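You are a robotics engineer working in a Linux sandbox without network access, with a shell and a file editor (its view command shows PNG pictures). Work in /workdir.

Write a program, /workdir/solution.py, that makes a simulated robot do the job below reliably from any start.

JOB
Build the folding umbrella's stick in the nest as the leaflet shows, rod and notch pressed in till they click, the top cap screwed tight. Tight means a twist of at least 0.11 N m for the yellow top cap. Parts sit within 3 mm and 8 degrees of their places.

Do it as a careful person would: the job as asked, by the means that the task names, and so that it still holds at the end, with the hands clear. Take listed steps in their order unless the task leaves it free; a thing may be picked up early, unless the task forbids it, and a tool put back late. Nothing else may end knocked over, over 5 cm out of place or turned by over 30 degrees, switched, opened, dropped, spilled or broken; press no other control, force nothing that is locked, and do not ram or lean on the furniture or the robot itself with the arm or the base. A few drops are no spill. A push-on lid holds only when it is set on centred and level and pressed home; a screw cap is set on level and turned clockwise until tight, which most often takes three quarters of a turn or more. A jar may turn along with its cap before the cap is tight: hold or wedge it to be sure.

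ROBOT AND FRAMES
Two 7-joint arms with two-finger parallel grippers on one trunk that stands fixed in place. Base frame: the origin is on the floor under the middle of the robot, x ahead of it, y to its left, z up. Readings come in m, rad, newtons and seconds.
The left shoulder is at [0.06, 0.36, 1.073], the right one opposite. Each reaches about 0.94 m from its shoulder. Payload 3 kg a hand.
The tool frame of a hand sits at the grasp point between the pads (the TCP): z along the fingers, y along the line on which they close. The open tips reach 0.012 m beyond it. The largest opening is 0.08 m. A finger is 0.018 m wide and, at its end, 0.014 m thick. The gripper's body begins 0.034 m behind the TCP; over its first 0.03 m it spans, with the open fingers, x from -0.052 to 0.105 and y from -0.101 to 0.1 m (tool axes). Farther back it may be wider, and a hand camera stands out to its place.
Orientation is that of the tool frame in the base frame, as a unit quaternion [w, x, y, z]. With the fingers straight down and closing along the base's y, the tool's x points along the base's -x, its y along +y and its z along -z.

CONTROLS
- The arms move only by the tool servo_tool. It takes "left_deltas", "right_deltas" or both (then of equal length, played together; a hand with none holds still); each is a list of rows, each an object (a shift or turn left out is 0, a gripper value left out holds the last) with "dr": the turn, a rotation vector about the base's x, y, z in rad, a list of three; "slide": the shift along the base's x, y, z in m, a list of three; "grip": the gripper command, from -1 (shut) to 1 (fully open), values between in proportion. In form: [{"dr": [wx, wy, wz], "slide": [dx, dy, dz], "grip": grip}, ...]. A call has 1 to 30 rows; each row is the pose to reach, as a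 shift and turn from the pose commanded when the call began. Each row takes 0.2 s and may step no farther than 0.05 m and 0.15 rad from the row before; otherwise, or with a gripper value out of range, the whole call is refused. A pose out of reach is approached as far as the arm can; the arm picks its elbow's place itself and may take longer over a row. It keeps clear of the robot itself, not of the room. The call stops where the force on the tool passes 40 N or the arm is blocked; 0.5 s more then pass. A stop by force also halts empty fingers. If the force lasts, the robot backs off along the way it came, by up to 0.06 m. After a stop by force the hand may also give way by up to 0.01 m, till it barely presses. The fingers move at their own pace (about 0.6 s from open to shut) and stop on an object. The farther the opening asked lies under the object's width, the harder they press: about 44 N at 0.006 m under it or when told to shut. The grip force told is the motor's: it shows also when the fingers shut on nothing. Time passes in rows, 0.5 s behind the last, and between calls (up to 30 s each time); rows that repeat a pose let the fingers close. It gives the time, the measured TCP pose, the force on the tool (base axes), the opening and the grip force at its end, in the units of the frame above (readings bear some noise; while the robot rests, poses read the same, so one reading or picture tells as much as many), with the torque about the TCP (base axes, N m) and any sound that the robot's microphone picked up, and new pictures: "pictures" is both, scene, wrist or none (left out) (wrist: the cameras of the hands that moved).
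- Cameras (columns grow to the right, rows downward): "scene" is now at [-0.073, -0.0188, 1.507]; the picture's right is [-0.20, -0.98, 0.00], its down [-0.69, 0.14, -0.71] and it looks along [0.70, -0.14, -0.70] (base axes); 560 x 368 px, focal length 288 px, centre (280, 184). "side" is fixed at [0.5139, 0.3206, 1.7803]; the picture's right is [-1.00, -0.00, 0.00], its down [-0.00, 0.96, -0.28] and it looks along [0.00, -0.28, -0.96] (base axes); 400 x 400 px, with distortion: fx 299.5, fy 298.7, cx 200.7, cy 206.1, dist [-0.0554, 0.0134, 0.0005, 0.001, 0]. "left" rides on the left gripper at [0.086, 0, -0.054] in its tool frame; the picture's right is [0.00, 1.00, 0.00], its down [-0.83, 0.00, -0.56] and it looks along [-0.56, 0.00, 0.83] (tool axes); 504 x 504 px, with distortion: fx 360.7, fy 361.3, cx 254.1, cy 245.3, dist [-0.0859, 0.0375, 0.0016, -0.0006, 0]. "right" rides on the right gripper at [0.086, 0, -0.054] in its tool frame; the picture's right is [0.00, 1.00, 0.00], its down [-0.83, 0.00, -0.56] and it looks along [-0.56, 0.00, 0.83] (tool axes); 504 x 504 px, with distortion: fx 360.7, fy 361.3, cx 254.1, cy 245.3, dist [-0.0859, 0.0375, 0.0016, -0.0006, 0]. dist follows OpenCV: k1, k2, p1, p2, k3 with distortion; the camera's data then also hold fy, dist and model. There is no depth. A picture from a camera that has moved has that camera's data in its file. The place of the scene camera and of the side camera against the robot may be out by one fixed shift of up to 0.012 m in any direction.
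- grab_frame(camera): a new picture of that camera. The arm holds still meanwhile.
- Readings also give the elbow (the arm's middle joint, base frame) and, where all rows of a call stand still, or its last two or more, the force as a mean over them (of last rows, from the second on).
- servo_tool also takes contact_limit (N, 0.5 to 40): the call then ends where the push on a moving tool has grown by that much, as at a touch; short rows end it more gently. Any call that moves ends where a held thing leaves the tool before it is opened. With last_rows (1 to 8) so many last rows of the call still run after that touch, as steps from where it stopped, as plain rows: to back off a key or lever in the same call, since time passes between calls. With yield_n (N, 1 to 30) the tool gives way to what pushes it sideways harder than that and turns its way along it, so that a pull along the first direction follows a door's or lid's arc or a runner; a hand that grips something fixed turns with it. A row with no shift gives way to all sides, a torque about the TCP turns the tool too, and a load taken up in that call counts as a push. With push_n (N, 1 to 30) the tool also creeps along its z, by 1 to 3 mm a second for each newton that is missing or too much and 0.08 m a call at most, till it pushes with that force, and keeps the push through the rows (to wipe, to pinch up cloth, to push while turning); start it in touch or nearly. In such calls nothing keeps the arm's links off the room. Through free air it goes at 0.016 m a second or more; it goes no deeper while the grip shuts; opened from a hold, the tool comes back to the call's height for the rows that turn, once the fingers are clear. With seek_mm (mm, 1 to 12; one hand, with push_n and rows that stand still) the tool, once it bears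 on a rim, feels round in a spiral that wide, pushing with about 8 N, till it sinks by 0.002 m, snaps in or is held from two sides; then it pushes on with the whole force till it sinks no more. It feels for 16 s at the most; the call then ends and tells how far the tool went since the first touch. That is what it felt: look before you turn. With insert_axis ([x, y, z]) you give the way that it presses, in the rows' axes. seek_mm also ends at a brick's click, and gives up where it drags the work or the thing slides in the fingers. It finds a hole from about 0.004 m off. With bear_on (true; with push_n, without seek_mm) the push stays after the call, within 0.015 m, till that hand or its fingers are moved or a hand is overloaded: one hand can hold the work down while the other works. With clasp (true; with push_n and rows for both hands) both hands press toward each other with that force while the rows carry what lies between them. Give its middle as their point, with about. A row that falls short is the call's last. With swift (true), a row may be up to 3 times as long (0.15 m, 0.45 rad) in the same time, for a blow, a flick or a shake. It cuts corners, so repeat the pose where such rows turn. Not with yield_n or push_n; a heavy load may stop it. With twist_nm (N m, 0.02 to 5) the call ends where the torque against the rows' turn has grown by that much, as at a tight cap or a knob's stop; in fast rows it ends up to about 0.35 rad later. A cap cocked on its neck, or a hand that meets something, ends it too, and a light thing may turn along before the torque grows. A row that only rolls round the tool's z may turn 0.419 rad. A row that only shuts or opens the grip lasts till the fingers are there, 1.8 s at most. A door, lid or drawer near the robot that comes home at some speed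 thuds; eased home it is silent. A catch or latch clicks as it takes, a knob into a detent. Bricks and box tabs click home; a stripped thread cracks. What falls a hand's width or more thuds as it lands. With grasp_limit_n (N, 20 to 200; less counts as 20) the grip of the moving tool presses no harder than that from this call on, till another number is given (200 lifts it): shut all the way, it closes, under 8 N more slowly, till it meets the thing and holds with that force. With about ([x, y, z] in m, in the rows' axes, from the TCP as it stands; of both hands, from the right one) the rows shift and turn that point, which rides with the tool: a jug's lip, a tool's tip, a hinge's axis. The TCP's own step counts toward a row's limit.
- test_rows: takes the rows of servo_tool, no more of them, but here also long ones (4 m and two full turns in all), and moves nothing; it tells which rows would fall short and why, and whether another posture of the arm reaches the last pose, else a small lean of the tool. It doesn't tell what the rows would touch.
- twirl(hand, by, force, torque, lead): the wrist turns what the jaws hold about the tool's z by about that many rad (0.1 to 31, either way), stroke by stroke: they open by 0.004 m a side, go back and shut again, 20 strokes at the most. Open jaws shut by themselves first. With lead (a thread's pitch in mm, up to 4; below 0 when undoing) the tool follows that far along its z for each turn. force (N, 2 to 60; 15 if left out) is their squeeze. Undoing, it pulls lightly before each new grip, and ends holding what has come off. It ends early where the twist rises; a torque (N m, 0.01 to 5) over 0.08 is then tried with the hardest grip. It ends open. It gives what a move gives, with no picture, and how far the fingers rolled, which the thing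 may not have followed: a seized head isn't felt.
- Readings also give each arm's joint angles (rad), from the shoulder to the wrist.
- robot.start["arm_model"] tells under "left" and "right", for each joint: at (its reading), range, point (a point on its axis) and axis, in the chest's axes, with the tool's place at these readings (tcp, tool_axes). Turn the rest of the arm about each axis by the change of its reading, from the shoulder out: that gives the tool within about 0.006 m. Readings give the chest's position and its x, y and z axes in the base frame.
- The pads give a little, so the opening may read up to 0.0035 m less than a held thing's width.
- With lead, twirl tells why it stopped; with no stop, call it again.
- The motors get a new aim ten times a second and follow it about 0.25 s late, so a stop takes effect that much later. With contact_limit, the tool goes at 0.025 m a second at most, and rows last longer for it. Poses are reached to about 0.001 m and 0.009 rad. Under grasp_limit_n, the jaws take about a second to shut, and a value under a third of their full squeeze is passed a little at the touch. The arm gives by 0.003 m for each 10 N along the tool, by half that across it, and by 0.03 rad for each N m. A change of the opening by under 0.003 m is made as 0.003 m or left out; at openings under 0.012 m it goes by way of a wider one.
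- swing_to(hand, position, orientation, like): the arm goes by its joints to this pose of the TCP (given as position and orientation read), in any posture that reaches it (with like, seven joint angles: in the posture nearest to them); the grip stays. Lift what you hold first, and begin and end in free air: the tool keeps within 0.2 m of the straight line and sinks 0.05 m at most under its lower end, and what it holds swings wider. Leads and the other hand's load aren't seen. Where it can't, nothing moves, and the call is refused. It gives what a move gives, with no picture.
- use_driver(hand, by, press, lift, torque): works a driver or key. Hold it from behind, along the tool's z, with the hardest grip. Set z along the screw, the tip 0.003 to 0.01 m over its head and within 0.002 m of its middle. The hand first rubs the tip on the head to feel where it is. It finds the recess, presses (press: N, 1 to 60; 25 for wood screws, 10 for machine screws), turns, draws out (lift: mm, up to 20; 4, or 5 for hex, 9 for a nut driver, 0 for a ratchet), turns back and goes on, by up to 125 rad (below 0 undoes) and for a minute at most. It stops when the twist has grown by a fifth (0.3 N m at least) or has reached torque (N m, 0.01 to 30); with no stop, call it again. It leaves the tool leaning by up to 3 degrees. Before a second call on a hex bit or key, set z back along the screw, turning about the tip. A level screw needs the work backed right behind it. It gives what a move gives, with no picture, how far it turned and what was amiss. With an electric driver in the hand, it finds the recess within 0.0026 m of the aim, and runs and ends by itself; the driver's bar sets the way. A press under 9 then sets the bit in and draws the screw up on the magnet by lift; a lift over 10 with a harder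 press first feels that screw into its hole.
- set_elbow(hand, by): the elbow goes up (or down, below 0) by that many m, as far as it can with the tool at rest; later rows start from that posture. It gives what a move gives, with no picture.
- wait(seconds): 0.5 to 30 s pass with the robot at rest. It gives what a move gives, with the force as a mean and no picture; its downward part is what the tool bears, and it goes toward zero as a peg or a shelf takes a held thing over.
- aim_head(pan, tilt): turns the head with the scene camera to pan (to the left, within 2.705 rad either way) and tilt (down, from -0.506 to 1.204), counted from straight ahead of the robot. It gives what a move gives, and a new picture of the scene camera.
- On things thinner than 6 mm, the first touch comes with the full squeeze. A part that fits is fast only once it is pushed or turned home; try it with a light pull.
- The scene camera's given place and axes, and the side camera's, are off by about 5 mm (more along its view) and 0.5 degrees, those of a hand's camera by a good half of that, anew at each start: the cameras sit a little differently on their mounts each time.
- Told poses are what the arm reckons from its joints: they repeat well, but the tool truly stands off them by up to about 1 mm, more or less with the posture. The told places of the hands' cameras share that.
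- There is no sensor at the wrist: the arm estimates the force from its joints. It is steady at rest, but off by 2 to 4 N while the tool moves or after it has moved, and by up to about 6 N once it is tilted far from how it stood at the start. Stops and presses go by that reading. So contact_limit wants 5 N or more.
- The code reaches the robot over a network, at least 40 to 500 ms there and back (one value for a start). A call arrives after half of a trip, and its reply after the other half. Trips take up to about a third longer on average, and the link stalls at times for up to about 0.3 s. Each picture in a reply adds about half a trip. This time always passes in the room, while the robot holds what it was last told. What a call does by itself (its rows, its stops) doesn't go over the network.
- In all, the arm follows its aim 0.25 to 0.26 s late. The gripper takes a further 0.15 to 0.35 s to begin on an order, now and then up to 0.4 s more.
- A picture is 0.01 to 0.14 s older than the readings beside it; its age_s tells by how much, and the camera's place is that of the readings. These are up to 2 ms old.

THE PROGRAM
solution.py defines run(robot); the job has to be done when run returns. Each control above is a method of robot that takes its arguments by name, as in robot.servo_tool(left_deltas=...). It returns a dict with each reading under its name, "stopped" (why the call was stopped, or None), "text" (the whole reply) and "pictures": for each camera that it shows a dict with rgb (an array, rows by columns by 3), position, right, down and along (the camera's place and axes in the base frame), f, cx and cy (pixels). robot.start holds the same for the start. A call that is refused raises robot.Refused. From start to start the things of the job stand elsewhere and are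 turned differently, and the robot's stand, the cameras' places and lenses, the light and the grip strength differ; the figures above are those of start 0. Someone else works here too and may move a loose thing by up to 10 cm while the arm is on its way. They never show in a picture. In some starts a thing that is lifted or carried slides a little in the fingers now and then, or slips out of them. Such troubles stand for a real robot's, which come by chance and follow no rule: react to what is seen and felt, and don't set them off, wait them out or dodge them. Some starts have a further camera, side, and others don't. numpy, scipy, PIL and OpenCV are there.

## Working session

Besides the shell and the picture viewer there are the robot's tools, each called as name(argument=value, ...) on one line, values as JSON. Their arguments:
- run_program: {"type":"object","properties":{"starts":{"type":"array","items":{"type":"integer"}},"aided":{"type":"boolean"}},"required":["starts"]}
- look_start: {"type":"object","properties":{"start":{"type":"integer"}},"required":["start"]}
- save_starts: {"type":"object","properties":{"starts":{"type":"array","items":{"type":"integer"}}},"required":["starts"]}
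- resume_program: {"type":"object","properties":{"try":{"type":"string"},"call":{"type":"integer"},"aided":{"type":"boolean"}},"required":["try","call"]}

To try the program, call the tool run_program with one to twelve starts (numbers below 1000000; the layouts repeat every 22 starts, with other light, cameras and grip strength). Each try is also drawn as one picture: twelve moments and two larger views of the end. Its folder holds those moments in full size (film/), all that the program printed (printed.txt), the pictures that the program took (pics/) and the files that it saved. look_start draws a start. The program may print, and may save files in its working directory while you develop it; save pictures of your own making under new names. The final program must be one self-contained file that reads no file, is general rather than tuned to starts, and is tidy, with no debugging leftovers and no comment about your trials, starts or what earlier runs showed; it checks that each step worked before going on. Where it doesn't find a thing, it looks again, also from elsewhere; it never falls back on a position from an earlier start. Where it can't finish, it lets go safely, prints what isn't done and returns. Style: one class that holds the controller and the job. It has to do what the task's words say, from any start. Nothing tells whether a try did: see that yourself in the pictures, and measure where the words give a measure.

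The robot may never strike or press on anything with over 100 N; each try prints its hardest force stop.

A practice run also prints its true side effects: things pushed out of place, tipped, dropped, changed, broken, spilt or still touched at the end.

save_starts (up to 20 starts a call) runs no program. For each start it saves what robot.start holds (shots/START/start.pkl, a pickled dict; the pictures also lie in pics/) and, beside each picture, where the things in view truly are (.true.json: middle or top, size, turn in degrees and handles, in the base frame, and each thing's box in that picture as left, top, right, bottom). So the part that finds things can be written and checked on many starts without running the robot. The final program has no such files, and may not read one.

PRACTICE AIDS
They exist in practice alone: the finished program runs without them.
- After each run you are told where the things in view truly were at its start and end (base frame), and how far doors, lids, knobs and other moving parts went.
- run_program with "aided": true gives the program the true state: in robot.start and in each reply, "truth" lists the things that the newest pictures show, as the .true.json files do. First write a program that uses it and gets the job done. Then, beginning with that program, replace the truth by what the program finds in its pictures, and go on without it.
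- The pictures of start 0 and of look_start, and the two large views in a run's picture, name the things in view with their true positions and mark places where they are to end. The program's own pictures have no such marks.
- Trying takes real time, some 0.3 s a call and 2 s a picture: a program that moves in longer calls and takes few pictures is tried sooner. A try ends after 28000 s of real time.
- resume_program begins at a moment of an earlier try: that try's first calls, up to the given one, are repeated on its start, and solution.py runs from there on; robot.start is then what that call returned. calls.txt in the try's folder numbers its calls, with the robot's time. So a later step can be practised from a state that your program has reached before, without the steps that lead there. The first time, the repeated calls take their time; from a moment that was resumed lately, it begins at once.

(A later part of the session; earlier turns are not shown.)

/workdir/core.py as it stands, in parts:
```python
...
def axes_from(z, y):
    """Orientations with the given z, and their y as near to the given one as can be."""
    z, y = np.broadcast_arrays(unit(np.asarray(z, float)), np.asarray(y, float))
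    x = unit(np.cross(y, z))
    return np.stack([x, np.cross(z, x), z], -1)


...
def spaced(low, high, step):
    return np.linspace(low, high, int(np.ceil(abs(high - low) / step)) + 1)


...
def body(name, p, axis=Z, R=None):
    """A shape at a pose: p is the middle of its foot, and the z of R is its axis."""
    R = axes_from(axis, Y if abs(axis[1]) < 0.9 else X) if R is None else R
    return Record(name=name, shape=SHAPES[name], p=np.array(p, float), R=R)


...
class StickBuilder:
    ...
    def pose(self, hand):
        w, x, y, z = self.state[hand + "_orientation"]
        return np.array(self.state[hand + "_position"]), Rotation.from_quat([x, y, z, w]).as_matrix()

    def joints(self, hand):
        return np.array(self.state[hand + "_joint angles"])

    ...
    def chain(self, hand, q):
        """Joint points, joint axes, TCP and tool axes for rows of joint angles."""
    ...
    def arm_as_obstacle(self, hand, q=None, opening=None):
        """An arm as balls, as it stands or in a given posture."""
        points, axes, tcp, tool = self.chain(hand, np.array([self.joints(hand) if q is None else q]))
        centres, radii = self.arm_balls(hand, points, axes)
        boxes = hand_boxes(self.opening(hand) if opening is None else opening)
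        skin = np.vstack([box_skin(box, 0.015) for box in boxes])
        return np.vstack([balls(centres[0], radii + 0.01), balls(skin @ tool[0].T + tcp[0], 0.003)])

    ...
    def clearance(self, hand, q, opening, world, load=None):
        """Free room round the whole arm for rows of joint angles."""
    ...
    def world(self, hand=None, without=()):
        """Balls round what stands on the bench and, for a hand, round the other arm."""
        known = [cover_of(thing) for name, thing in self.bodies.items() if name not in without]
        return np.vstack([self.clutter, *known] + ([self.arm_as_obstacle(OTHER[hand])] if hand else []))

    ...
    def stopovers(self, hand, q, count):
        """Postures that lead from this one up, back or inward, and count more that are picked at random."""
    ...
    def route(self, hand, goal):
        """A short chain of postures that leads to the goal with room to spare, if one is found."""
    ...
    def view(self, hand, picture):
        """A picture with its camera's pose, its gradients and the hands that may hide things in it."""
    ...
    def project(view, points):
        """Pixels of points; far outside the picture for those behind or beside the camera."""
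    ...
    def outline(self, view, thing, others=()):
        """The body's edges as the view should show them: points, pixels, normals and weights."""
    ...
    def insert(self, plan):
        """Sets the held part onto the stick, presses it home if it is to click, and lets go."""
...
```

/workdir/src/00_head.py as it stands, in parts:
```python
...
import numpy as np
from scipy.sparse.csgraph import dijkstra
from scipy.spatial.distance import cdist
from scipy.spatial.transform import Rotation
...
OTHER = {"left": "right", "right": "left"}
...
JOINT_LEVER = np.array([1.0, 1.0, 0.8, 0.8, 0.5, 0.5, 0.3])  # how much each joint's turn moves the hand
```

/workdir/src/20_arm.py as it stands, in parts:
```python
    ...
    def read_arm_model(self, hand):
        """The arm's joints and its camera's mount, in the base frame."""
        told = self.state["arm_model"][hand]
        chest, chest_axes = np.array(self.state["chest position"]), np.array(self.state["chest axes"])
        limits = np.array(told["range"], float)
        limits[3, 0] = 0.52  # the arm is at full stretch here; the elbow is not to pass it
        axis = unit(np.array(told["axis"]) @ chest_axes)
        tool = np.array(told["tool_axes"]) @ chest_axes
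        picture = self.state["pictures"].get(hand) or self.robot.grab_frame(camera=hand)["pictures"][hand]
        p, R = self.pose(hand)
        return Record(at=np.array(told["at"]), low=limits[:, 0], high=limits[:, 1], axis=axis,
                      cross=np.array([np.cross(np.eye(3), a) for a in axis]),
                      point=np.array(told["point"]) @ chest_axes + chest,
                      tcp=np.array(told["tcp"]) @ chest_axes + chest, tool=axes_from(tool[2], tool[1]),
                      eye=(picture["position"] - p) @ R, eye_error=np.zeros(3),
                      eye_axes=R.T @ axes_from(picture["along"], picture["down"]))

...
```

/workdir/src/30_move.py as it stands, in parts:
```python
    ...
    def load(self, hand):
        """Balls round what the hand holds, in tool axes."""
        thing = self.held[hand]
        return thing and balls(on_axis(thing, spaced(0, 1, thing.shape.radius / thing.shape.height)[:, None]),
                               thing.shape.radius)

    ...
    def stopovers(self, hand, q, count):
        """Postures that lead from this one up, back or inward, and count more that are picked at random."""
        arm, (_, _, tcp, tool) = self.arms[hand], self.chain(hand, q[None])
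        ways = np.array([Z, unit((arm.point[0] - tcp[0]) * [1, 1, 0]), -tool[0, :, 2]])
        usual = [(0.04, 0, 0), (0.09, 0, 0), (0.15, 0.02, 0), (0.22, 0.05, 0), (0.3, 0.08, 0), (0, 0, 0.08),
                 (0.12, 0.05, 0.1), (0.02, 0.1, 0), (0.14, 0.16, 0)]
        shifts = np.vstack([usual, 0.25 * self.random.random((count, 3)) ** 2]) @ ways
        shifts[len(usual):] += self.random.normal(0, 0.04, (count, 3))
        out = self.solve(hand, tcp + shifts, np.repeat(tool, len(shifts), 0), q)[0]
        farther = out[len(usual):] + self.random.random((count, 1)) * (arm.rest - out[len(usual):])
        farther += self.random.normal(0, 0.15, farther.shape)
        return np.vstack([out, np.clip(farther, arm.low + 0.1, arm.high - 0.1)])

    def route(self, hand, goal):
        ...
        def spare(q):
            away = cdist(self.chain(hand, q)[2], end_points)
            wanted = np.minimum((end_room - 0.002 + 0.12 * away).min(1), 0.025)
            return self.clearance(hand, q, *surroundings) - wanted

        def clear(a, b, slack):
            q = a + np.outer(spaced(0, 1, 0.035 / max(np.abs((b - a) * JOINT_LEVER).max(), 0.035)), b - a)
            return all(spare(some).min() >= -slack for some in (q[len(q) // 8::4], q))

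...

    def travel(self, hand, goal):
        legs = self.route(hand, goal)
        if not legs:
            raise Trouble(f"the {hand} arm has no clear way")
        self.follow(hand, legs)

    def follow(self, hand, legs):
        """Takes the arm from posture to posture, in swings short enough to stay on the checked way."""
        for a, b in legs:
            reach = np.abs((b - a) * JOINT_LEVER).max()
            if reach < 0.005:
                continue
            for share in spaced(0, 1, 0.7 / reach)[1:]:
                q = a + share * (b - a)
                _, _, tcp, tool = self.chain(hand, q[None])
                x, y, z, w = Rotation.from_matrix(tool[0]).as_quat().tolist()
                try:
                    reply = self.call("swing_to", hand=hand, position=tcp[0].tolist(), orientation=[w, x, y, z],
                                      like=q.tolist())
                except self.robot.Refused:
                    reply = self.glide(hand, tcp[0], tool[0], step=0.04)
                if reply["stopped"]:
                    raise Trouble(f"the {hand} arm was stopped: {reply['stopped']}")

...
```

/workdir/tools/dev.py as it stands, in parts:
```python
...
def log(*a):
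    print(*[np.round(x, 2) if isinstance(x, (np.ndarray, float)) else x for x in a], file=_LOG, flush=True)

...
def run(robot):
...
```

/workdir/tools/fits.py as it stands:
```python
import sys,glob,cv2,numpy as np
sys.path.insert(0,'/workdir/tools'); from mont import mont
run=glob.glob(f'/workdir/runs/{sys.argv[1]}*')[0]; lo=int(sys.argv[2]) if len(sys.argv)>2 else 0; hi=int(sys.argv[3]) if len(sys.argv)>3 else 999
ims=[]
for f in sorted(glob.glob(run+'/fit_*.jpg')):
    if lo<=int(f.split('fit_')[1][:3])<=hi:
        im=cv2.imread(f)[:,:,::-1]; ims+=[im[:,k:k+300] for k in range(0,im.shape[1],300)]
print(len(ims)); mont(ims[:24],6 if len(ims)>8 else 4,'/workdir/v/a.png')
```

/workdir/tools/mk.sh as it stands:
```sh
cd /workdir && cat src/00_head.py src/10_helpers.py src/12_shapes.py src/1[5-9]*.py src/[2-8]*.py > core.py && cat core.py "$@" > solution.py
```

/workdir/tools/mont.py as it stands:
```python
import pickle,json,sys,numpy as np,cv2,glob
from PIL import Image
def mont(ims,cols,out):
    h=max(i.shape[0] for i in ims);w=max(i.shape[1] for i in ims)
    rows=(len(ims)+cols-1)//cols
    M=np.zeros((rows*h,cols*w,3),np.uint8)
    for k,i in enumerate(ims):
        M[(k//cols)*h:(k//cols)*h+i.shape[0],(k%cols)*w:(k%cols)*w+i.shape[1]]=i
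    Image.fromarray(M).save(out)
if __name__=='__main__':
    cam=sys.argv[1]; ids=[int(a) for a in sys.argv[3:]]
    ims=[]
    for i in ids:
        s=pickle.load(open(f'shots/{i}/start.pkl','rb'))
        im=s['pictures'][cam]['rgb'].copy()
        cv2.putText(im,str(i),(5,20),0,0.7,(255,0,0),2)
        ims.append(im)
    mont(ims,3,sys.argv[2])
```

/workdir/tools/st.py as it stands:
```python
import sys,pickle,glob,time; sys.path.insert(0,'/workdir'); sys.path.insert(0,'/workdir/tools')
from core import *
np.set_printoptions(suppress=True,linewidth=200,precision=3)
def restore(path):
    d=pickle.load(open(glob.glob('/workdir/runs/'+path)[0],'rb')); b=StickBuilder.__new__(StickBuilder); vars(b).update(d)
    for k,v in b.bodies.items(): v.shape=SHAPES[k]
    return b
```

run_program(starts=[0,8], aided=true)

```text
start 0: the program ran to its end; ended at 352 s after 196 calls; force stops 0; side effects: stick notch is still touched; picture: runs/019_start0/film.png
truly, at the start (base frame, m): yellow handle middle [0.574, -0.312, 0.743], turned 70.0 degrees; silver tube middle [0.76, -0.156, 0.784], turned -95.0 degrees; black tube middle [0.754, -0.215, 0.787], turned -95.0 degrees; blue runner middle [0.692, -0.278, 0.75], turned -107.0 degrees; white rosette middle [0.677, -0.209, 0.744], turned -95.0 degrees; thin inner rod middle [0.765, -0.096, 0.792], turned -95.0 degrees; grey notch middle [0.729, -0.353, 0.735], turned -63.0 degrees; yellow top cap middle [0.563, -0.159, 0.728], turned 45.0 degrees; handle nest middle [0.72, 0.03, 0.736], turned -90.0 degrees; stick leaflet middle [0.689, 0.355, 0.853], turned -84.0 degrees; stick parts board middle [0.717, -0.182, 0.737], turned -95.0 degrees; stretcher middle [0.828, 0.189, 0.721], turned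 to 0.0 degrees (shut 0.0, open 165.0)
truly, at the end (base frame, m): yellow handle middle [0.72, 0.031, 0.761], turned 101.0 degrees; silver tube middle [0.72, 0.031, 0.836], turned -80.0 degrees; black tube middle [0.72, 0.031, 0.846], turned -80.0 degrees; blue runner middle [0.72, 0.03, 0.816], turned -71.0 degrees; white rosette middle [0.677, -0.209, 0.744], turned -95.0 degrees; thin inner rod middle [0.72, 0.031, 0.822], turned -79.0 degrees; grey notch middle [0.721, 0.034, 0.927], turned -28.0 degrees; yellow top cap middle [0.563, -0.159, 0.728], turned 45.0 degrees; handle nest middle [0.72, 0.03, 0.736], turned -90.0 degrees; spare end of the long tie wire middle [0.825, 0.021, 0.72], turned to 0.0 degrees (shut -130.0, open 130.0); spare end of the long tie wire middle [0.825, 0.004, 0.72], turned to 0.0 degrees (shut -130.0, open 130.0); spare end of the long tie wire middle [0.826, -0.014, 0.72], turned 91.0 degrees; spare end of the long tie wire middle [0.845, 0.021, 0.72], turned to 0.0 degrees (shut -130.0, open 130.0); spare end of the long tie wire middle [0.845, 0.004, 0.72], turned to 0.0 degrees (shut -130.0, open 130.0); spare end of the long tie wire middle [0.846, -0.014, 0.72], turned 91.0 degrees; long tie wire middle [0.826, -0.051, 0.72], turned to 0.0 degrees (shut -130.0, open 130.0)
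truly, parts that move: stretcher turns from 0 (shut) to 165 (open) degrees: 0 at the start, 0 to 0 on the way, 0 at the end; stretcher turns from 0 (shut) to 165 (open) degrees: 0 at the start, 0 to 0 on the way, 0 at the end; stretcher turns from 0 (shut) to 165 (open) degrees: 0 at the start, 0 to 0 on the way, 0 at the end; stretcher turns from 0 (shut) to 165 (open) degrees: 0 at the start, 0 to 0 on the way, 0 at the end; stretcher turns from 0 (shut) to 165 (open) degrees: 0 at the start, 0 to 0 on the way, 0 at the end; handle of the blue end nippers turns from 0 (shut) to 15 (open) degrees: 15 at the start, 15 to 15 on the way, 15 at the end; spare end of the long tie wire turns from -130 (shut) to 130 (open) degrees: 0 at the start, 0 to 0 on the way, 0 at the end; spare end of the long tie wire turns from -130 (shut) to 130 (open) degrees: 0 at the start, 0 to 0 on the way, 0 at the end
Trying again: the notch does not go into its place.
FAILED no recovery

start 8: the program ran to its end; ended at 199 s after 97 calls; force stops 0; side effects: none; picture: runs/019_start8/film.png
truly, at the start (base frame, m): yellow handle middle [0.691, -0.163, 0.743], turned -137.0 degrees; silver tube middle [0.751, 0.038, 0.784], turned -93.0 degrees; black tube middle [0.748, -0.022, 0.787], turned -93.0 degrees; blue runner middle [0.619, 0.055, 0.738], turned 177.0 degrees; white rosette middle [0.67, -0.018, 0.744], turned -93.0 degrees; thin inner rod middle [0.753, 0.098, 0.792], turned -93.0 degrees; grey notch middle [0.591, -0.081, 0.735], turned -84.0 degrees; yellow top cap middle [0.76, -0.168, 0.728], turned 119.0 degrees; handle nest middle [0.72, 0.23, 0.736], turned -90.0 degrees; stick parts board middle [0.709, 0.01, 0.737], turned -93.0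 degrees
truly, at the end (base frame, m): yellow handle middle [0.721, 0.229, 0.761], turned -47.0 degrees; silver tube middle [0.721, 0.229, 0.836], turned -48.0 degrees; black tube middle [0.748, -0.021, 0.787], turned -92.0 degrees; blue runner middle [0.619, 0.055, 0.738], turned 177.0 degrees; white rosette middle [0.67, -0.018, 0.744], turned -92.0 degrees; grey notch middle [0.591, -0.081, 0.735], turned -84.0 degrees; yellow top cap middle [0.76, -0.168, 0.728], turned 119.0 degrees; handle nest middle [0.72, 0.23, 0.736], turned -90.0 degrees; spare end of the long tie wire middle [0.825, 0.221, 0.72], turned to 0.0 degrees (shut -130.0, open 130.0); spare end of the long tie wire middle [0.825, 0.204, 0.72], turned to 0.0 degrees (shut -130.0, open 130.0); spare end of the long tie wire middle [0.826, 0.186, 0.72], turned 91.0 degrees; spare end of the long tie wire middle [0.845, 0.221, 0.72], turned to 0.0 degrees (shut -130.0, open 130.0); spare end of the long tie wire middle [0.845, 0.204, 0.72], turned to 0.0 degrees (shut -130.0, open 130.0); spare end of the long tie wire middle [0.846, 0.186, 0.72], turned 91.0 degrees; spare end of the long tie wire middle [0.865, 0.221, 0.72], turned to 0.0 degrees (shut -130.0, open 130.0); spare end of the long tie wire middle [0.865, 0.204, 0.72], turned to 0.0 degrees (shut -130.0, open 130.0)
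truly, parts that move: handle of the blue end nippers turns from 0 (shut) to 15 (open) degrees: 15 at the start, 15 to 15 on the way, 15 at the end; stretcher turns from 0 (shut) to 165 (open) degrees: 0 at the start, 0 to 0 on the way, 0 at the end; stretcher turns from 0 (shut) to 165 (open) degrees: 0 at the start, 0 to 0 on the way, 0 at the end; stretcher turns from 0 (shut) to 165 (open) degrees: 0 at the start, 0 to 0 on the way, 0 at the end; stretcher turns from 0 (shut) to 165 (open) degrees: 0 at the start, 0 to 0 on the way, 0 at the end; spare end of the long tie wire turns from -130 (shut) to 130 (open) degrees: 0 at the start, 0 to 0 on the way, 0 at the end; spare end of the long tie wire turns from -130 (shut) to 130 (open) degrees: 0 at the start, 0 to 0 on the way, 0 at the end; spare end of the long tie wire turns from -130 (shut) to 130 (open) degrees: 0 at the start, 0 to 0 on the way, 0 at the end
Trying again: the right arm has no clear way.
FAILED no recovery
```

```bash
cd /workdir && cat > tools/lg.sh <<'EOF'
# usage: lg.sh RUN [from-pattern] ; compact log
f=$(ls -d /workdir/runs/$1* | head -1)/log.txt
sed -n "/${2:-.}/,\$p" $f | sed 's/ lead 0.00//; s/true tilt//; s/servo_tool //; s/None \[\] //; s/np\.//g; s/   */ /g; s/\[ /[/g; s/ \]/]/g' | cut -c1-${3:-170}
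EOF
sh tools/lg.sh 019_start0 'add runner'; sh tools/lg.sh 019_start8 'add silver'
```

```text
119 223 ===== add runner real 183s
129 243 inspect runner runner [692.47 -278.08 732.49] tilt 0.5 s 0.64 lead 0.35 err [0.35 0. 0.49] 0
129 243 plan right stick cost 0.32 (0.13,0.19) lean 0 foot [0. 0. 34.5] to [720.86 31. 872.64] tilt 0 1s
129 243 pick runner
129 243 reach_for runner
132 252 fit runner [692.81 -277.68 732.54] tilt 0.5 s 0.57 err [0.69 0.41 0.54] 0 moved [0.34 0.4 0.05] sd [0.09 0.11 0.17] off [0. 0.]
134 255 . right [692.4 -277.8 767.8] F [-0.8 -1.3 -0.6] open 41.3
136 258 insert
141 268 watch True [636.4 120.3 930.1]
141 268 line_up right
142 268 fit black tube [721.78 30.47 790.89] tilt 0.2 s 0.59 err [0.6 0.59 -0.11] 0 moved [0.92 -0.53 -0.25] sd [0.4 0.52 0.25] off [1.7 -0.51 2.03 0.85]
142 268 fit runner [721.36 30.55 915.5] tilt 0.7 s 0.52 err [0.42 0.76 1.5] 1 moved [0.46 -0.61 0.66] sd [0.05 0.09 0.07] off [1.7 -0.51 2.03 0.85]
145 275 . right [720.5 31.3 872.3] F [-0.1 -0.5 0.7] open 30.0
145 275 lower (True_, False) [721.06 31.05 837.9] F [-0.1 -0.5 0.7] err [1.12 0.26 1.9] 1
145 275 let_go right
147 278 confirm runner
148 278 fit runner [720.69 30.34 797.77] tilt 0.3 s 0.48 err [0.61 0.41 -0.23] 0 moved [-0.73 -0.36 -0.37] sd [0.39 0.38 0.48] off [1.1 -0.49 0.56 0.63]
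148 278 ===== add notch real 230s
156 294 inspect notch notch [729.92 -352.6 720.47] tilt 0.4 s 0.49 lead 0.22 err [0.85 0.34 0.47] 0
156 294 plan right stick cost 0.34 (0.15,0.19) lean 0 foot [0. 0. 17.5] to [721.42 30.7 908.64] tilt 0 1s
156 294 pick notch
156 294 reach_for notch
160 303 fit notch [729.69 -352.39 720.81] tilt 0.4 s 0.37 err [0.61 0.55 0.81] 0 moved [-0.23 0.21 0.34] sd [0.11 0.1 0.18] off [0. 0.]
162 306 . right [729.3 -353. 738.4] F [-1.1 -3.1 1.1] open 41.0
164 309 insert
169 320 watch True [548.5 -22.8 931.7]
169 320 line_up right
170 321 fit black tube [721.47 31.46 790.92] tilt 0.3 s 0.46 err [1.49 0.77 -0.08] 0 moved [-0.31 0.99 0.03] sd [0.52 0.57 0.28] off [-3.22 -1.23 2.18 -0.54]
170 321 fit notch [721.43 28.62 916.7] tilt 1.3 s 0.24 err [0.56 -1.05 3.69] 1 moved [0.25 -2.35 1.9] sd [0.06 0.19 0.15] off [-3.22 -1.23 2.18 -0.54]
172 324 fit black tube [722.25 32.76 790.79] tilt 0.3 s 0.48 err [1.97 1.69 -0.21] 0 moved [0.78 1.3 -0.13] sd [0.46 0.53 0.27] off [-3.76 -2.44 1.43 -0.82]
172 324 fit notch [721.36 32.72 915.67] tilt 0.4 s 0.24 err [0.26 -1.26 3.67] 1 moved [-0.04 0.2 0.01] sd [0.06 0.18 0.14] off [-3.76 -2.44 1.43 -0.82]
175 328 . right stopped in row 3 (right hand): the force on the tool changed by as much as was asked; the commanded pose now lies on the row's line, as far along as the t
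175 328 lower (False_, False) [721.56 33.02 904.07] F [0.6 -0.4 0.7] err [0.46 -0.96 3.07] 1
176 329 line_up right
177 330 fit black tube [721.84 32.56 790.82] tilt 0.3 s 0.48 err [1.77 1.28 -0.18] 0 moved [-0.4 -0.2 0.03] sd [0.49 0.56 0.27] off [-3.37 -2.06 2.15 -1.01]
177 330 fit notch [721.23 32.89 913.92] tilt 0.4 s 0.24 err [0.13 -1.14 2.92] 1 moved [0.27 0.37 -0.26] sd [0.06 0.2 0.15] off [-3.37 -2.06 2.15 -1.01]
180 333 . right stopped in row 3 (right hand): the force on the tool changed by as much as was asked; the commanded pose now lies on the row's line, as far along as the t
180 333 lower (False_, False) [722.33 31.99 903.72] F [-0.4 -0.2 1.6] err [1.23 -1.04 2.72] 1
181 334 line_up right
182 335 fit black tube [721.87 32.8 790.86] tilt 0.3 s 0.47 err [1.81 1.51 -0.14] 0 moved [0.03 0.24 0.04] sd [0.49 0.56 0.27] off [-3.3 -2.24 1.72 -0.63]
182 335 fit notch [721.95 32.08 914.34] tilt 0.5 s 0.24 err [0.83 -0.94 2.33] 1 moved [-0.08 -0.01 -0.08] sd [0.06 0.19 0.15] off [-3.3 -2.24 1.72 -0.63]
185 339 . right stopped in row 3 (right hand): the force on the tool changed by as much as was asked; the commanded pose now lies on the row's line, as far along as the t
185 339 lower (False_, False) [722.05 32.58 903.74] F [1.8 -1.2 -0.1] err [0.93 -0.44 2.73] 1
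186 340 line_up right
187 341 fit black tube [722.21 33.39 790.72] tilt 0.4 s 0.49 err [1.88 2.17 -0.28] 0 moved [0.34 0.59 -0.14] sd [0.49 0.55 0.27] off [-3.4 -2.24 1.37 -1.05]
187 341 fit notch [721.04 32.27 914.59] tilt 0.3 s 0.25 err [-0.04 -0.72 2.59] 1 moved [-0.11 0.1 0.06] sd [0.06 0.19 0.14] off [-3.4 -2.24 1.37 -1.05]
190 345 . right stopped in row 3 (right hand): the force on the tool changed by as much as was asked; the commanded pose now lies on the row's line, as far along as the t
190 345 lower (False_, False) [722.52 32.4 903.79] F [-1. -2.1 1.5] err [0.46 -0.62 2.79] 1
191 346 line_up right
192 347 fit black tube [722.29 33.62 790.61] tilt 0.6 s 0.49 err [1.87 2.29 -0.39] 0 moved [0.08 0.23 -0.11] sd [0.49 0.55 0.27] off [-3.55 -2.29 1.51 -1.13]
192 347 fit notch [721.43 32.36 914.19] tilt 0.4 s 0.25 err [0.34 -0.67 3.19] 1 moved [-0.01 -0.11 0.09] sd [0.06 0.19 0.14] off [-3.55 -2.29 1.51 -1.13]
195 350 . right stopped in row 3 (right hand): the force on the tool changed by as much as was asked; the commanded pose now lies on the row's line, as far along as the t
195 350 lower (False_, False) [721.31 32.98 903.68] F [1.9 -1.7 0.7] err [0.24 -1.07 2.68] 1
196 352 TROUBLE the notch does not go into its place
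196 352 recover
196 352 TROUBLE no recovery
FAILED no recovery
end ['handle', 'rod', 'silver tube', 'black tube', 'runner'] real 301s
 71 145 ===== add silver tube real 114s
 71 145 plan left stick cost 0.68 (0.19,0.49) lean 0 foot [0. 0. 96.5] to [719.98 229.62 879.78] tilt 0 0s
 71 145 pick silver tube
 74 152 reach_for silver tube
 78 157 fit silver tube [751.44 38.12 731.47] tilt 0.0 s 0.52 err [0.44 0.12 -0.53] 0 moved [1.06 -0.74 0.15] sd [0.16 0.07 0.18] off [0. 0.]
 80 160 . left [751.6 38.6 828.] F [0.6 0.5 -0.4] open 20.5
 82 163 insert
 88 184 watch True [610.5 282.2 903.5]
 88 184 line_up left
 89 184 fit rod [720.13 229.65 761.15] tilt 0.2 s 0.64 err [-1.06 0.67 -0.85] 0 moved [0.15 0.03 -0.13] sd [0.65 0.62 0.28] off [-0.75 0.63 -1.94 0.55]
 89 184 fit silver tube [718.23 229.6 896.94] tilt 0.2 s 0.57 err [-0.75 0.43 0.94] 0 moved [-1.59 -0.59 1.66] sd [0.06 0.04 0.08] off [-0.75 0.63 -1.94 0.55]
 91 187 fit rod [720.24 229.57 761.05] tilt 0.2 s 0.65 err [-0.91 0.48 -0.95] 0 moved [0.11 -0.09 -0.09] sd [0.64 0.62 0.28] off [-0.57 0.54 -1.71 0.35]
 91 187 fit silver tube [719.94 229.4 894.92] tilt 0.2 s 0.56 err [-1.15 0.2 0.92] 0 moved [0.01 -0.1 0.18] sd [0.07 0.04 0.08] off [-0.57 0.54 -1.71 0.35]
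 94 194 . left [722.1 230.3 880.] F [-0.4 -0.3 6.2] open 9.7
 94 194 lower (True_, False) [720.55 229.12 785.12] F [-0.4 -0.3 6.2] err [-0.54 -0.66 1.12] 0
 94 194 let_go left
 96 198 confirm silver tube
 97 199 fit silver tube [720.33 229.63 784.75] tilt 0.2 s 0.66 err [-0.51 0.49 0.75] 0 moved [0.4 0.23 1.48] sd [0.34 0.31 0.29] off [-0.68 0.3 -3.05 0.63]
 97 199 ===== add black tube real 158s
 97 199 plan left stick cost 0.52 (0.24,0.13) lean 0 foot [0. 0. 107.5] to [720.33 229.63 897.78] tilt 0 1s
 97 199 pick black tube
 97 199 TROUBLE the right arm has no clear way
 97 199 recover
 97 199 TROUBLE no recovery
FAILED no recovery
end ['handle', 'rod', 'silver tube'] real 170s
```

```bash
cd /workdir && python3 tools/fits.py 019_start0 140 178; cat > /tmp/a.py <<'EOF'
import sys; sys.path.insert(0,'/workdir/tools')
from st import *
b=restore('019_start8/state_097_black.pkl')
h='right'; q=b.joints(h); print(q,b.pose(h), b.pose('left'), b.arms[h].rest)
W0=b.world(); O=b.arm_as_obstacle('left')
S=b.stopovers(h,q,0)
print(b.clearance(h,np.vstack([q,S]),.08,W0),b.clearance(h,np.vstack([q,S]),.08,O))
for k in range(3):
    t=time.time(); L=b.route(h,b.arms[h].rest); print(f'{time.time()-t:.1f}', L and [b.chain(h,l[1][None])[2][0] for l in L])
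EOF
python3 /tmp/a.py
```

```text
19
[ 1.208  1.236 -0.307  0.918 -1.382  1.119 -2.508] (array([0.611, 0.282, 0.903]), array([[ 0.191,  0.091,  0.977],
       [ 0.978, -0.103, -0.182],
       [ 0.084,  0.991, -0.108]])) (array([0.722, 0.23 , 0.917]), array([[-0.866, -0.5  , -0.002],
       [-0.5  ,  0.866, -0.007],
       [ 0.005, -0.005, -1.   ]])) [-0.157 -0.526  0.     2.516  0.     1.152 -0.786]
[0.059 0.06  0.06  0.06  0.06  0.06  0.06  0.015 0.06  0.043] [ 0.026  0.014 -0.019 -0.046 -0.065 -0.09   0.06  -0.001  0.06   0.002]
11.9 None
12.0 None
12.0 None
```

View /workdir/v/a.png

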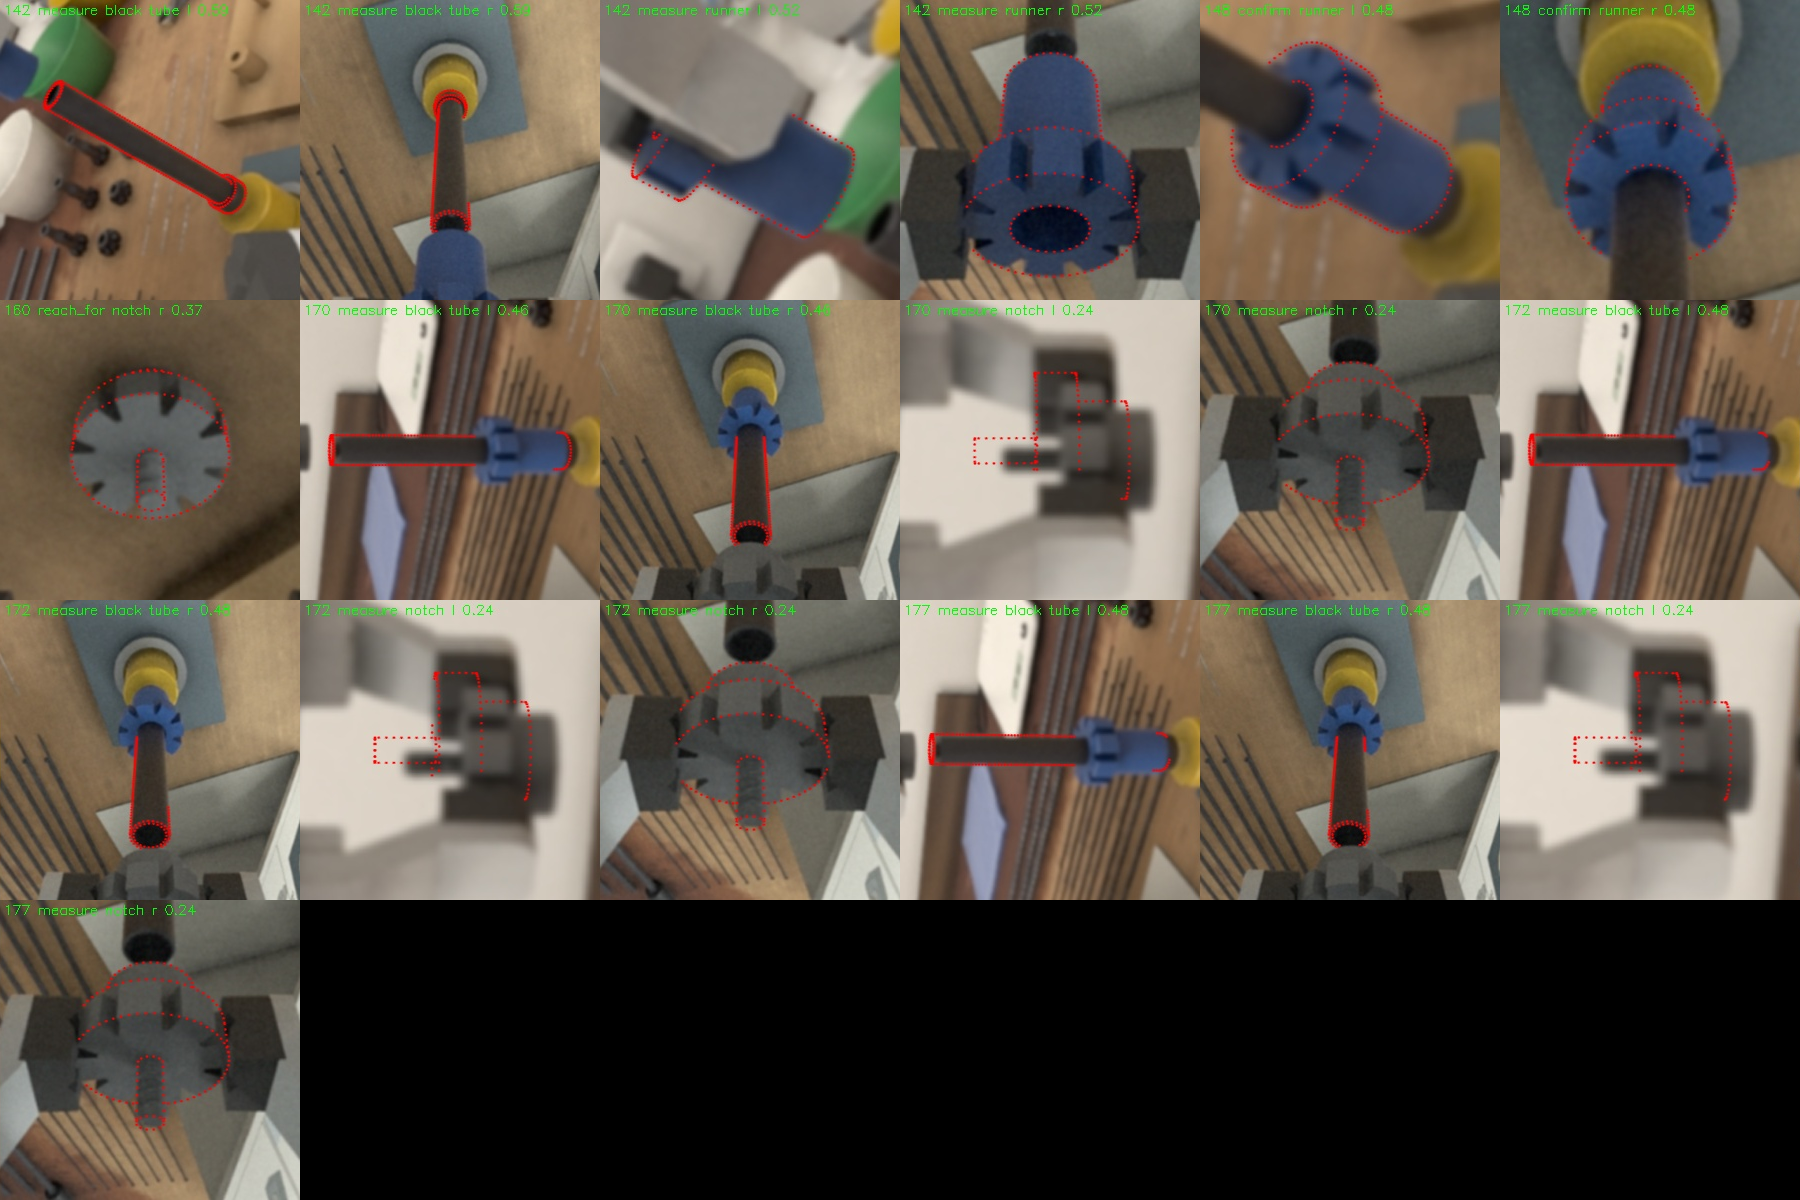

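```bash
cd /workdir && ls runs/019_start0/pics | tail -8; cat runs/019_start0/pics/$(ls runs/019_start0/pics | grep json | tail -1) | tr -d ' \n' | cut -c1-600; echo; cat > /tmp/a.py <<'EOF'
import sys; sys.path.insert(0,'/workdir/tools')
from st import *
b=restore('019_start8/state_097_black.pkl')
h='right'; q=b.joints(h)
W0=b.world(); O=b.arm_as_obstacle('left')
S=b.stopovers(h,q,0)
for s in (S[5],S[7]):
    qq=s+np.outer(np.linspace(0,1,10),b.arms[h].rest-s); print(b.chain(h,qq)[2].round(2).tolist()); print(b.clearance(h,qq,.08,W0),b.clearance(h,qq,.08,O))
print(b.chain('left',b.joints('left')[None])[0][0])
EOF
python3 /tmp/a.py; sed -n 82,90p runs/019_start8/calls.txt
```

```text
219_left.json
219_left.png
219_right.json
219_right.png
225_left.json
225_left.png
225_right.json
225_right.png
{"position":[0.6989,-0.0514,0.9827],"right":[-0.9661,0.2581,-0.0031],"down":[0.2088,0.7881,0.5791],"along":[0.152,0.5587,-0.8153],"f":360.7,"cx":254.1,"cy":245.3,"fy":361.3,"dist":[-0.0859,0.0375,0.0016,-0.0006,0],"model":"radial","age_s":0.029}

[[0.53, 0.3, 0.91], [0.61, 0.19, 0.95], [0.66, 0.08, 0.98], [0.68, -0.03, 1.01], [0.67, -0.14, 1.03], [0.64, -0.22, 1.06], [0.6, -0.3, 1.08], [0.55, -0.35, 1.09], [0.49, -0.39, 1.1], [0.44, -0.42, 1.1]]
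[0.06 0.06 0.06 0.06 0.06 0.06 0.06 0.06 0.06 0.06] [ 0.06  -0.012 -0.033 -0.029  0.06   0.06   0.06   0.06   0.06   0.06 ]
[[0.54, 0.21, 0.92], [0.6, 0.1, 0.95], [0.63, -0.0, 0.97], [0.64, -0.1, 1.0], [0.62, -0.18, 1.02], [0.6, -0.26, 1.04], [0.56, -0.32, 1.06], [0.52, -0.36, 1.07], [0.48, -0.4, 1.09], [0.44, -0.42, 1.1]]
[0.06 0.06 0.06 0.06 0.06 0.06 0.06 0.06 0.06 0.06] [0.06  0.006 0.023 0.042 0.06  0.06  0.06  0.06  0.06  0.06 ]
[[0.06  0.36  1.073]
 [0.06  0.36  1.073]
 [0.221 0.326 1.343]
 [0.29  0.313 1.3  ]
 [0.635 0.248 1.124]
 [0.635 0.248 1.124]
 [0.721 0.232 1.017]]
82 163.2 s servo_tool
83 164.3 s swing_to
84 165.9 s swing_to
85 167.7 s servo_tool
86 178.6 s swing_to
87 181.2 s swing_to
88 183.5 s swing_to
89 184.4 s servo_tool
90 185.9 s servo_tool
```

View /workdir/runs/019_start8/film.png

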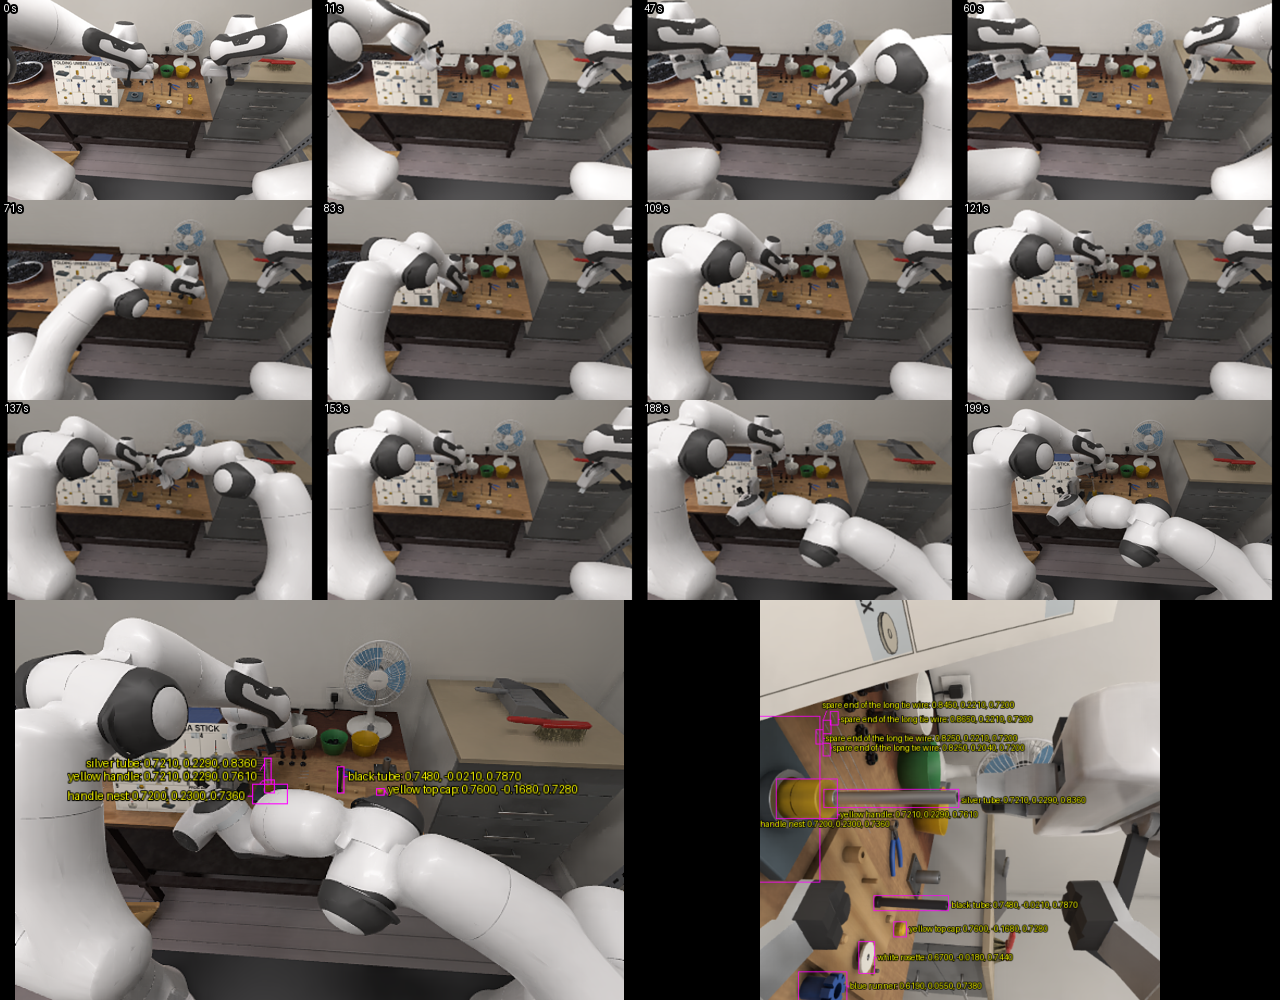

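```bash
cd /workdir && python3 - <<'EOF'
s=open('src/30_move.py').read()
a=s.index('        def clear(a, b, slack)'); b=s.index('    def travel')
s=s[:a]+'''        def clear(a, b):
            q = a + np.outer(spaced(0, 1, 0.035 / max(np.abs((b - a) * JOINT_LEVER).max(), 0.035)), b - a)
            return all(spare(some).min() >= -slack for some in (q[len(q) // 8::4], q))

        def joined(tree, stop):
            chain = min(tree, key=lambda chain: np.linalg.norm((chain[-1] - stop) * JOINT_LEVER))
            if clear(chain[-1], stop):
                tree.append(chain + [stop])
                return tree[-1]

        def shortened(chain):
            far = next((k for k in range(len(chain) - 1, 1, -1) if clear(chain[0], chain[k])), 1)
            return [(chain[0], chain[far])] + (shortened(chain[far:]) if far < len(chain) - 1 else [])

        trees = [[ends[0]]], [[ends[1]]]
        for count, slack in ((0, 0.0), (12, 0.0), (25, 0.0), (25, 0.005), (25, 0.01)):
            stops = np.vstack([goal, self.arms[hand].rest, *[self.stopovers(hand, q, count) for q in ends]])
            stops = stops[spare(stops) >= -slack]
            for stop in stops[np.argsort(cdist(stops * JOINT_LEVER, ends * JOINT_LEVER).sum(1))]:
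                out, back = (joined(tree, stop) for tree in trees)
                if out and back:
                    return shortened(out + back[-2::-1])
        return None

'''+s[b:]
open('src/30_move.py','w').write(s)
s=open('src/00_head.py').read().replace("from scipy.sparse.csgraph import dijkstra\n","")
open('src/00_head.py','w').write(s)
EOF
sh tools/mk.sh tools/dev.py; cat > /tmp/a.py <<'EOF'
import sys; sys.path.insert(0,'/workdir/tools')
from st import *
for f,h in (('019_start8/state_097_black.pkl','right'),('017*/state_133_runner.pkl','left')):
  b=restore(f)
  for k in range(5):
    t=time.time(); L=b.route(h,b.arms[h].rest); print(f'{time.time()-t:.1f}', L and [b.chain(h,l[1][None])[2][0].round(2).tolist() for l in L])
import cProfile,pstats; cProfile.run('b.route(h,b.arms[h].rest)','/tmp/p'); pstats.Stats('/tmp/p').sort_stats('tottime').print_stats(5)
EOF
python3 /tmp/a.py | grep -v '^$' | cut -c1-160
```

```text
9.3 [[0.5, 0.21, 0.97], [0.51, -0.12, 0.88], [0.44, -0.42, 1.1]]
2.3 [[0.54, 0.21, 0.92], [0.48, -0.05, 0.92], [0.44, -0.42, 1.1]]
2.0 [[0.48, 0.12, 0.86], [0.44, -0.42, 1.1]]
2.2 [[0.54, 0.21, 0.92], [0.53, -0.01, 0.94], [0.44, -0.42, 1.1]]
6.2 [[0.54, 0.2, 0.9], [0.42, -0.17, 0.88], [0.44, -0.42, 1.1]]
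1.1 [[0.57, -0.0, 0.9], [0.56, 0.07, 0.92], [0.49, 0.46, 0.99], [0.44, 0.42, 1.1]]
1.3 [[0.57, -0.0, 0.9], [0.56, 0.07, 0.92], [0.33, 0.3, 0.93], [0.44, 0.42, 1.1]]
1.6 [[0.57, -0.0, 0.9], [0.44, 0.26, 0.85], [0.44, 0.42, 1.1]]
1.3 [[0.57, -0.0, 0.9], [0.56, 0.07, 0.92], [0.49, 0.39, 0.95], [0.44, 0.42, 1.1]]
1.3 [[0.57, -0.0, 0.9], [0.56, 0.07, 0.92], [0.41, 0.34, 1.0], [0.44, 0.42, 1.1]]
Sun Dec 27 08:57:20 2026    /tmp/p
         49324 function calls (49201 primitive calls) in 1.367 seconds
   Ordered by: internal time
   List reduced from 192 to 5 due to restriction <5>
   ncalls  tottime  percall  cumtime  percall filename:lineno(function)
      190    0.499    0.003    0.499    0.003 {built-in method scipy.spatial._distance_pybind.cdist_euclidean}
       63    0.248    0.004    1.109    0.018 /workdir/core.py:422(clearance)
      780    0.120    0.000    0.120    0.000 {method 'reduce' of 'numpy.ufunc' objects}
      199    0.117    0.001    0.166    0.001 /workdir/core.py:327(chain)
       63    0.108    0.002    0.239    0.004 /workdir/core.py:397(hand_clearance)
```

```bash
cd /workdir && python3 - <<'EOF'
s=open('src/30_move.py').read()
s=s.replace("""        shifts = np.vstack([usual, 0.25 * self.random.random((count, 3)) ** 2]) @ ways
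        shifts[len(usual):] += self.random.normal(0, 0.04, (count, 3))
""","""        shifts = np.vstack([usual, self.random.normal((0.06, 0.12, 0.06), 0.08, (count, 3))]) @ ways
        shifts[len(usual):] += self.random.normal(0, 0.03, (count, 3))
""")
s=s.replace("stops = np.vstack([goal, self.arms[hand].rest, *[self.stopovers(hand, q, count) for q in ends]])","stops = np.vstack([goal, arm.rest, *arm.trail, *[self.stopovers(hand, q, count) for q in ends]])")
s=s.replace("        trees = [[ends[0]]], [[ends[1]]]\n","        arm, trees = self.arms[hand], ([[ends[0]]], [[ends[1]]])\n")
s=s.replace("""        for a, b in legs:
            reach""","""        self.arms[hand].trail = [a for a, _ in legs]
        for a, b in legs:
            reach""")
open('src/30_move.py','w').write(s)
s=open('src/20_arm.py').read().replace("eye_error=np.zeros(3),","eye_error=np.zeros(3), trail=[],"); open('src/20_arm.py','w').write(s)
s=open('tools/st.py').read().replace("    return b\n","    for a in b.arms.values(): a.trail=getattr(a,'trail',[])\n    return b\n")
s+='''
import json
from PIL import Image
def views_from(b,run,num,openings):
    pics={}
    for h in OTHER:
        f=glob.glob(f'/workdir/runs/{run}*/pics/{num:03d}_{h}.json')
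        if not f: continue
        d={k:(np.array(v) if isinstance(v,list) else v) for k,v in json.load(open(f[0])).items()}; d['rgb']=np.array(Image.open(f[0][:-4]+'png').convert('RGB')); pics[h]=d
        R=axes_from(d['along'],d['down'])@b.arms[h].eye_axes.T; x,y,z,w=Rotation.from_matrix(R).as_quat()
        b.state.update({h+'_position':d['position']-R@b.arms[h].eye,h+'_orientation':[w,x,y,z],h+'_opening':openings[h]})
    return [b.view(h,d) for h,d in pics.items()]
def draw(b,v,things,c,mm=36,size=450,offset=None):
    v=Record(**vars(v))
    if offset is not None: v.offset=offset
    u=b.project(v,np.array(c)); s=size/2/(mm/1000/((c-v.p)@v.R[:,2])*v.focal[0])
    M=np.array([[s,0,size/2-s*u[0]],[0,s,size/2-s*u[1]]])
    im=cv2.warpAffine((255*(v.rgb/255)**.7).astype(np.uint8),M,(size,size),flags=cv2.INTER_CUBIC)
    for t in things:
        _,px,_,_=b.outline(v,t,[o for o in things if o is not t])
        for x in px@M[:,:2].T+M[:,2]: cv2.circle(im,(int(x[0]*16),int(x[1]*16)),14,(255,0,0),-1,cv2.LINE_AA,4)
    return im
from mont import mont
'''
open('tools/st.py','w').write(s)
EOF
sh tools/mk.sh tools/dev.py; python3 /tmp/a.py | head -5 | cut -c1-100; ls runs/019_start0/pics | grep left.json | tail -8 | tr '\n' ' '; cat > /tmp/c.py <<'EOF'
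import sys; sys.path.insert(0,'/workdir/tools')
from st import *
b=restore('019_start0/state_148_notch.pkl')
print({h:b.arms[h].eye_error*1000 for h in OTHER})
num=int(sys.argv[1])
V=views_from(b,'019_start0',num,{'left':.08,'right':.0295})
p,R=b.pose('right'); print(p)
held=body('notch',p+R@np.array([0,0,.0175])); base=body('black tube',[.7205,.0305,.791]); run=body('runner',[.7205,.0305,.798]); hd=body('handle',[.7205,.0305,.738])
pads=body('pads',p,R=R)
mont([draw(b,v,[held,base,run,hd],c,mm) for c,mm in ((np.array([.721,.031,.915]),28),(np.array([.721,.031,.85]),90)) for v in V],4,'v/a.png')
EOF
```

```text
2.3 [[0.54, 0.21, 0.92], [0.52, 0.01, 0.88], [0.44, -0.42, 1.1]]
5.8 [[0.49, 0.2, 0.87], [0.56, -0.04, 0.9], [0.44, -0.42, 1.1]]
2.1 [[0.54, 0.21, 0.92], [0.46, -0.04, 0.98], [0.44, -0.42, 1.1]]
5.0 [[0.54, 0.21, 0.92], [0.51, -0.09, 0.85], [0.44, -0.42, 1.1]]
2.8 [[0.54, 0.21, 0.92], [0.53, 0.07, 0.93], [0.44, -0.42, 1.1]]
170_left.json 177_left.json 201_left.json 203_left.json 209_left.json 214_left.json 219_left.json 225_left.json 
```

```bash
cd /workdir && python3 /tmp/c.py 201
```

```text
{'left': array([ 1.699,  1.066, -4.55 ]), 'right': array([ 1.115,  0.218, -5.606])}
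[0.721 0.029 0.932]
```

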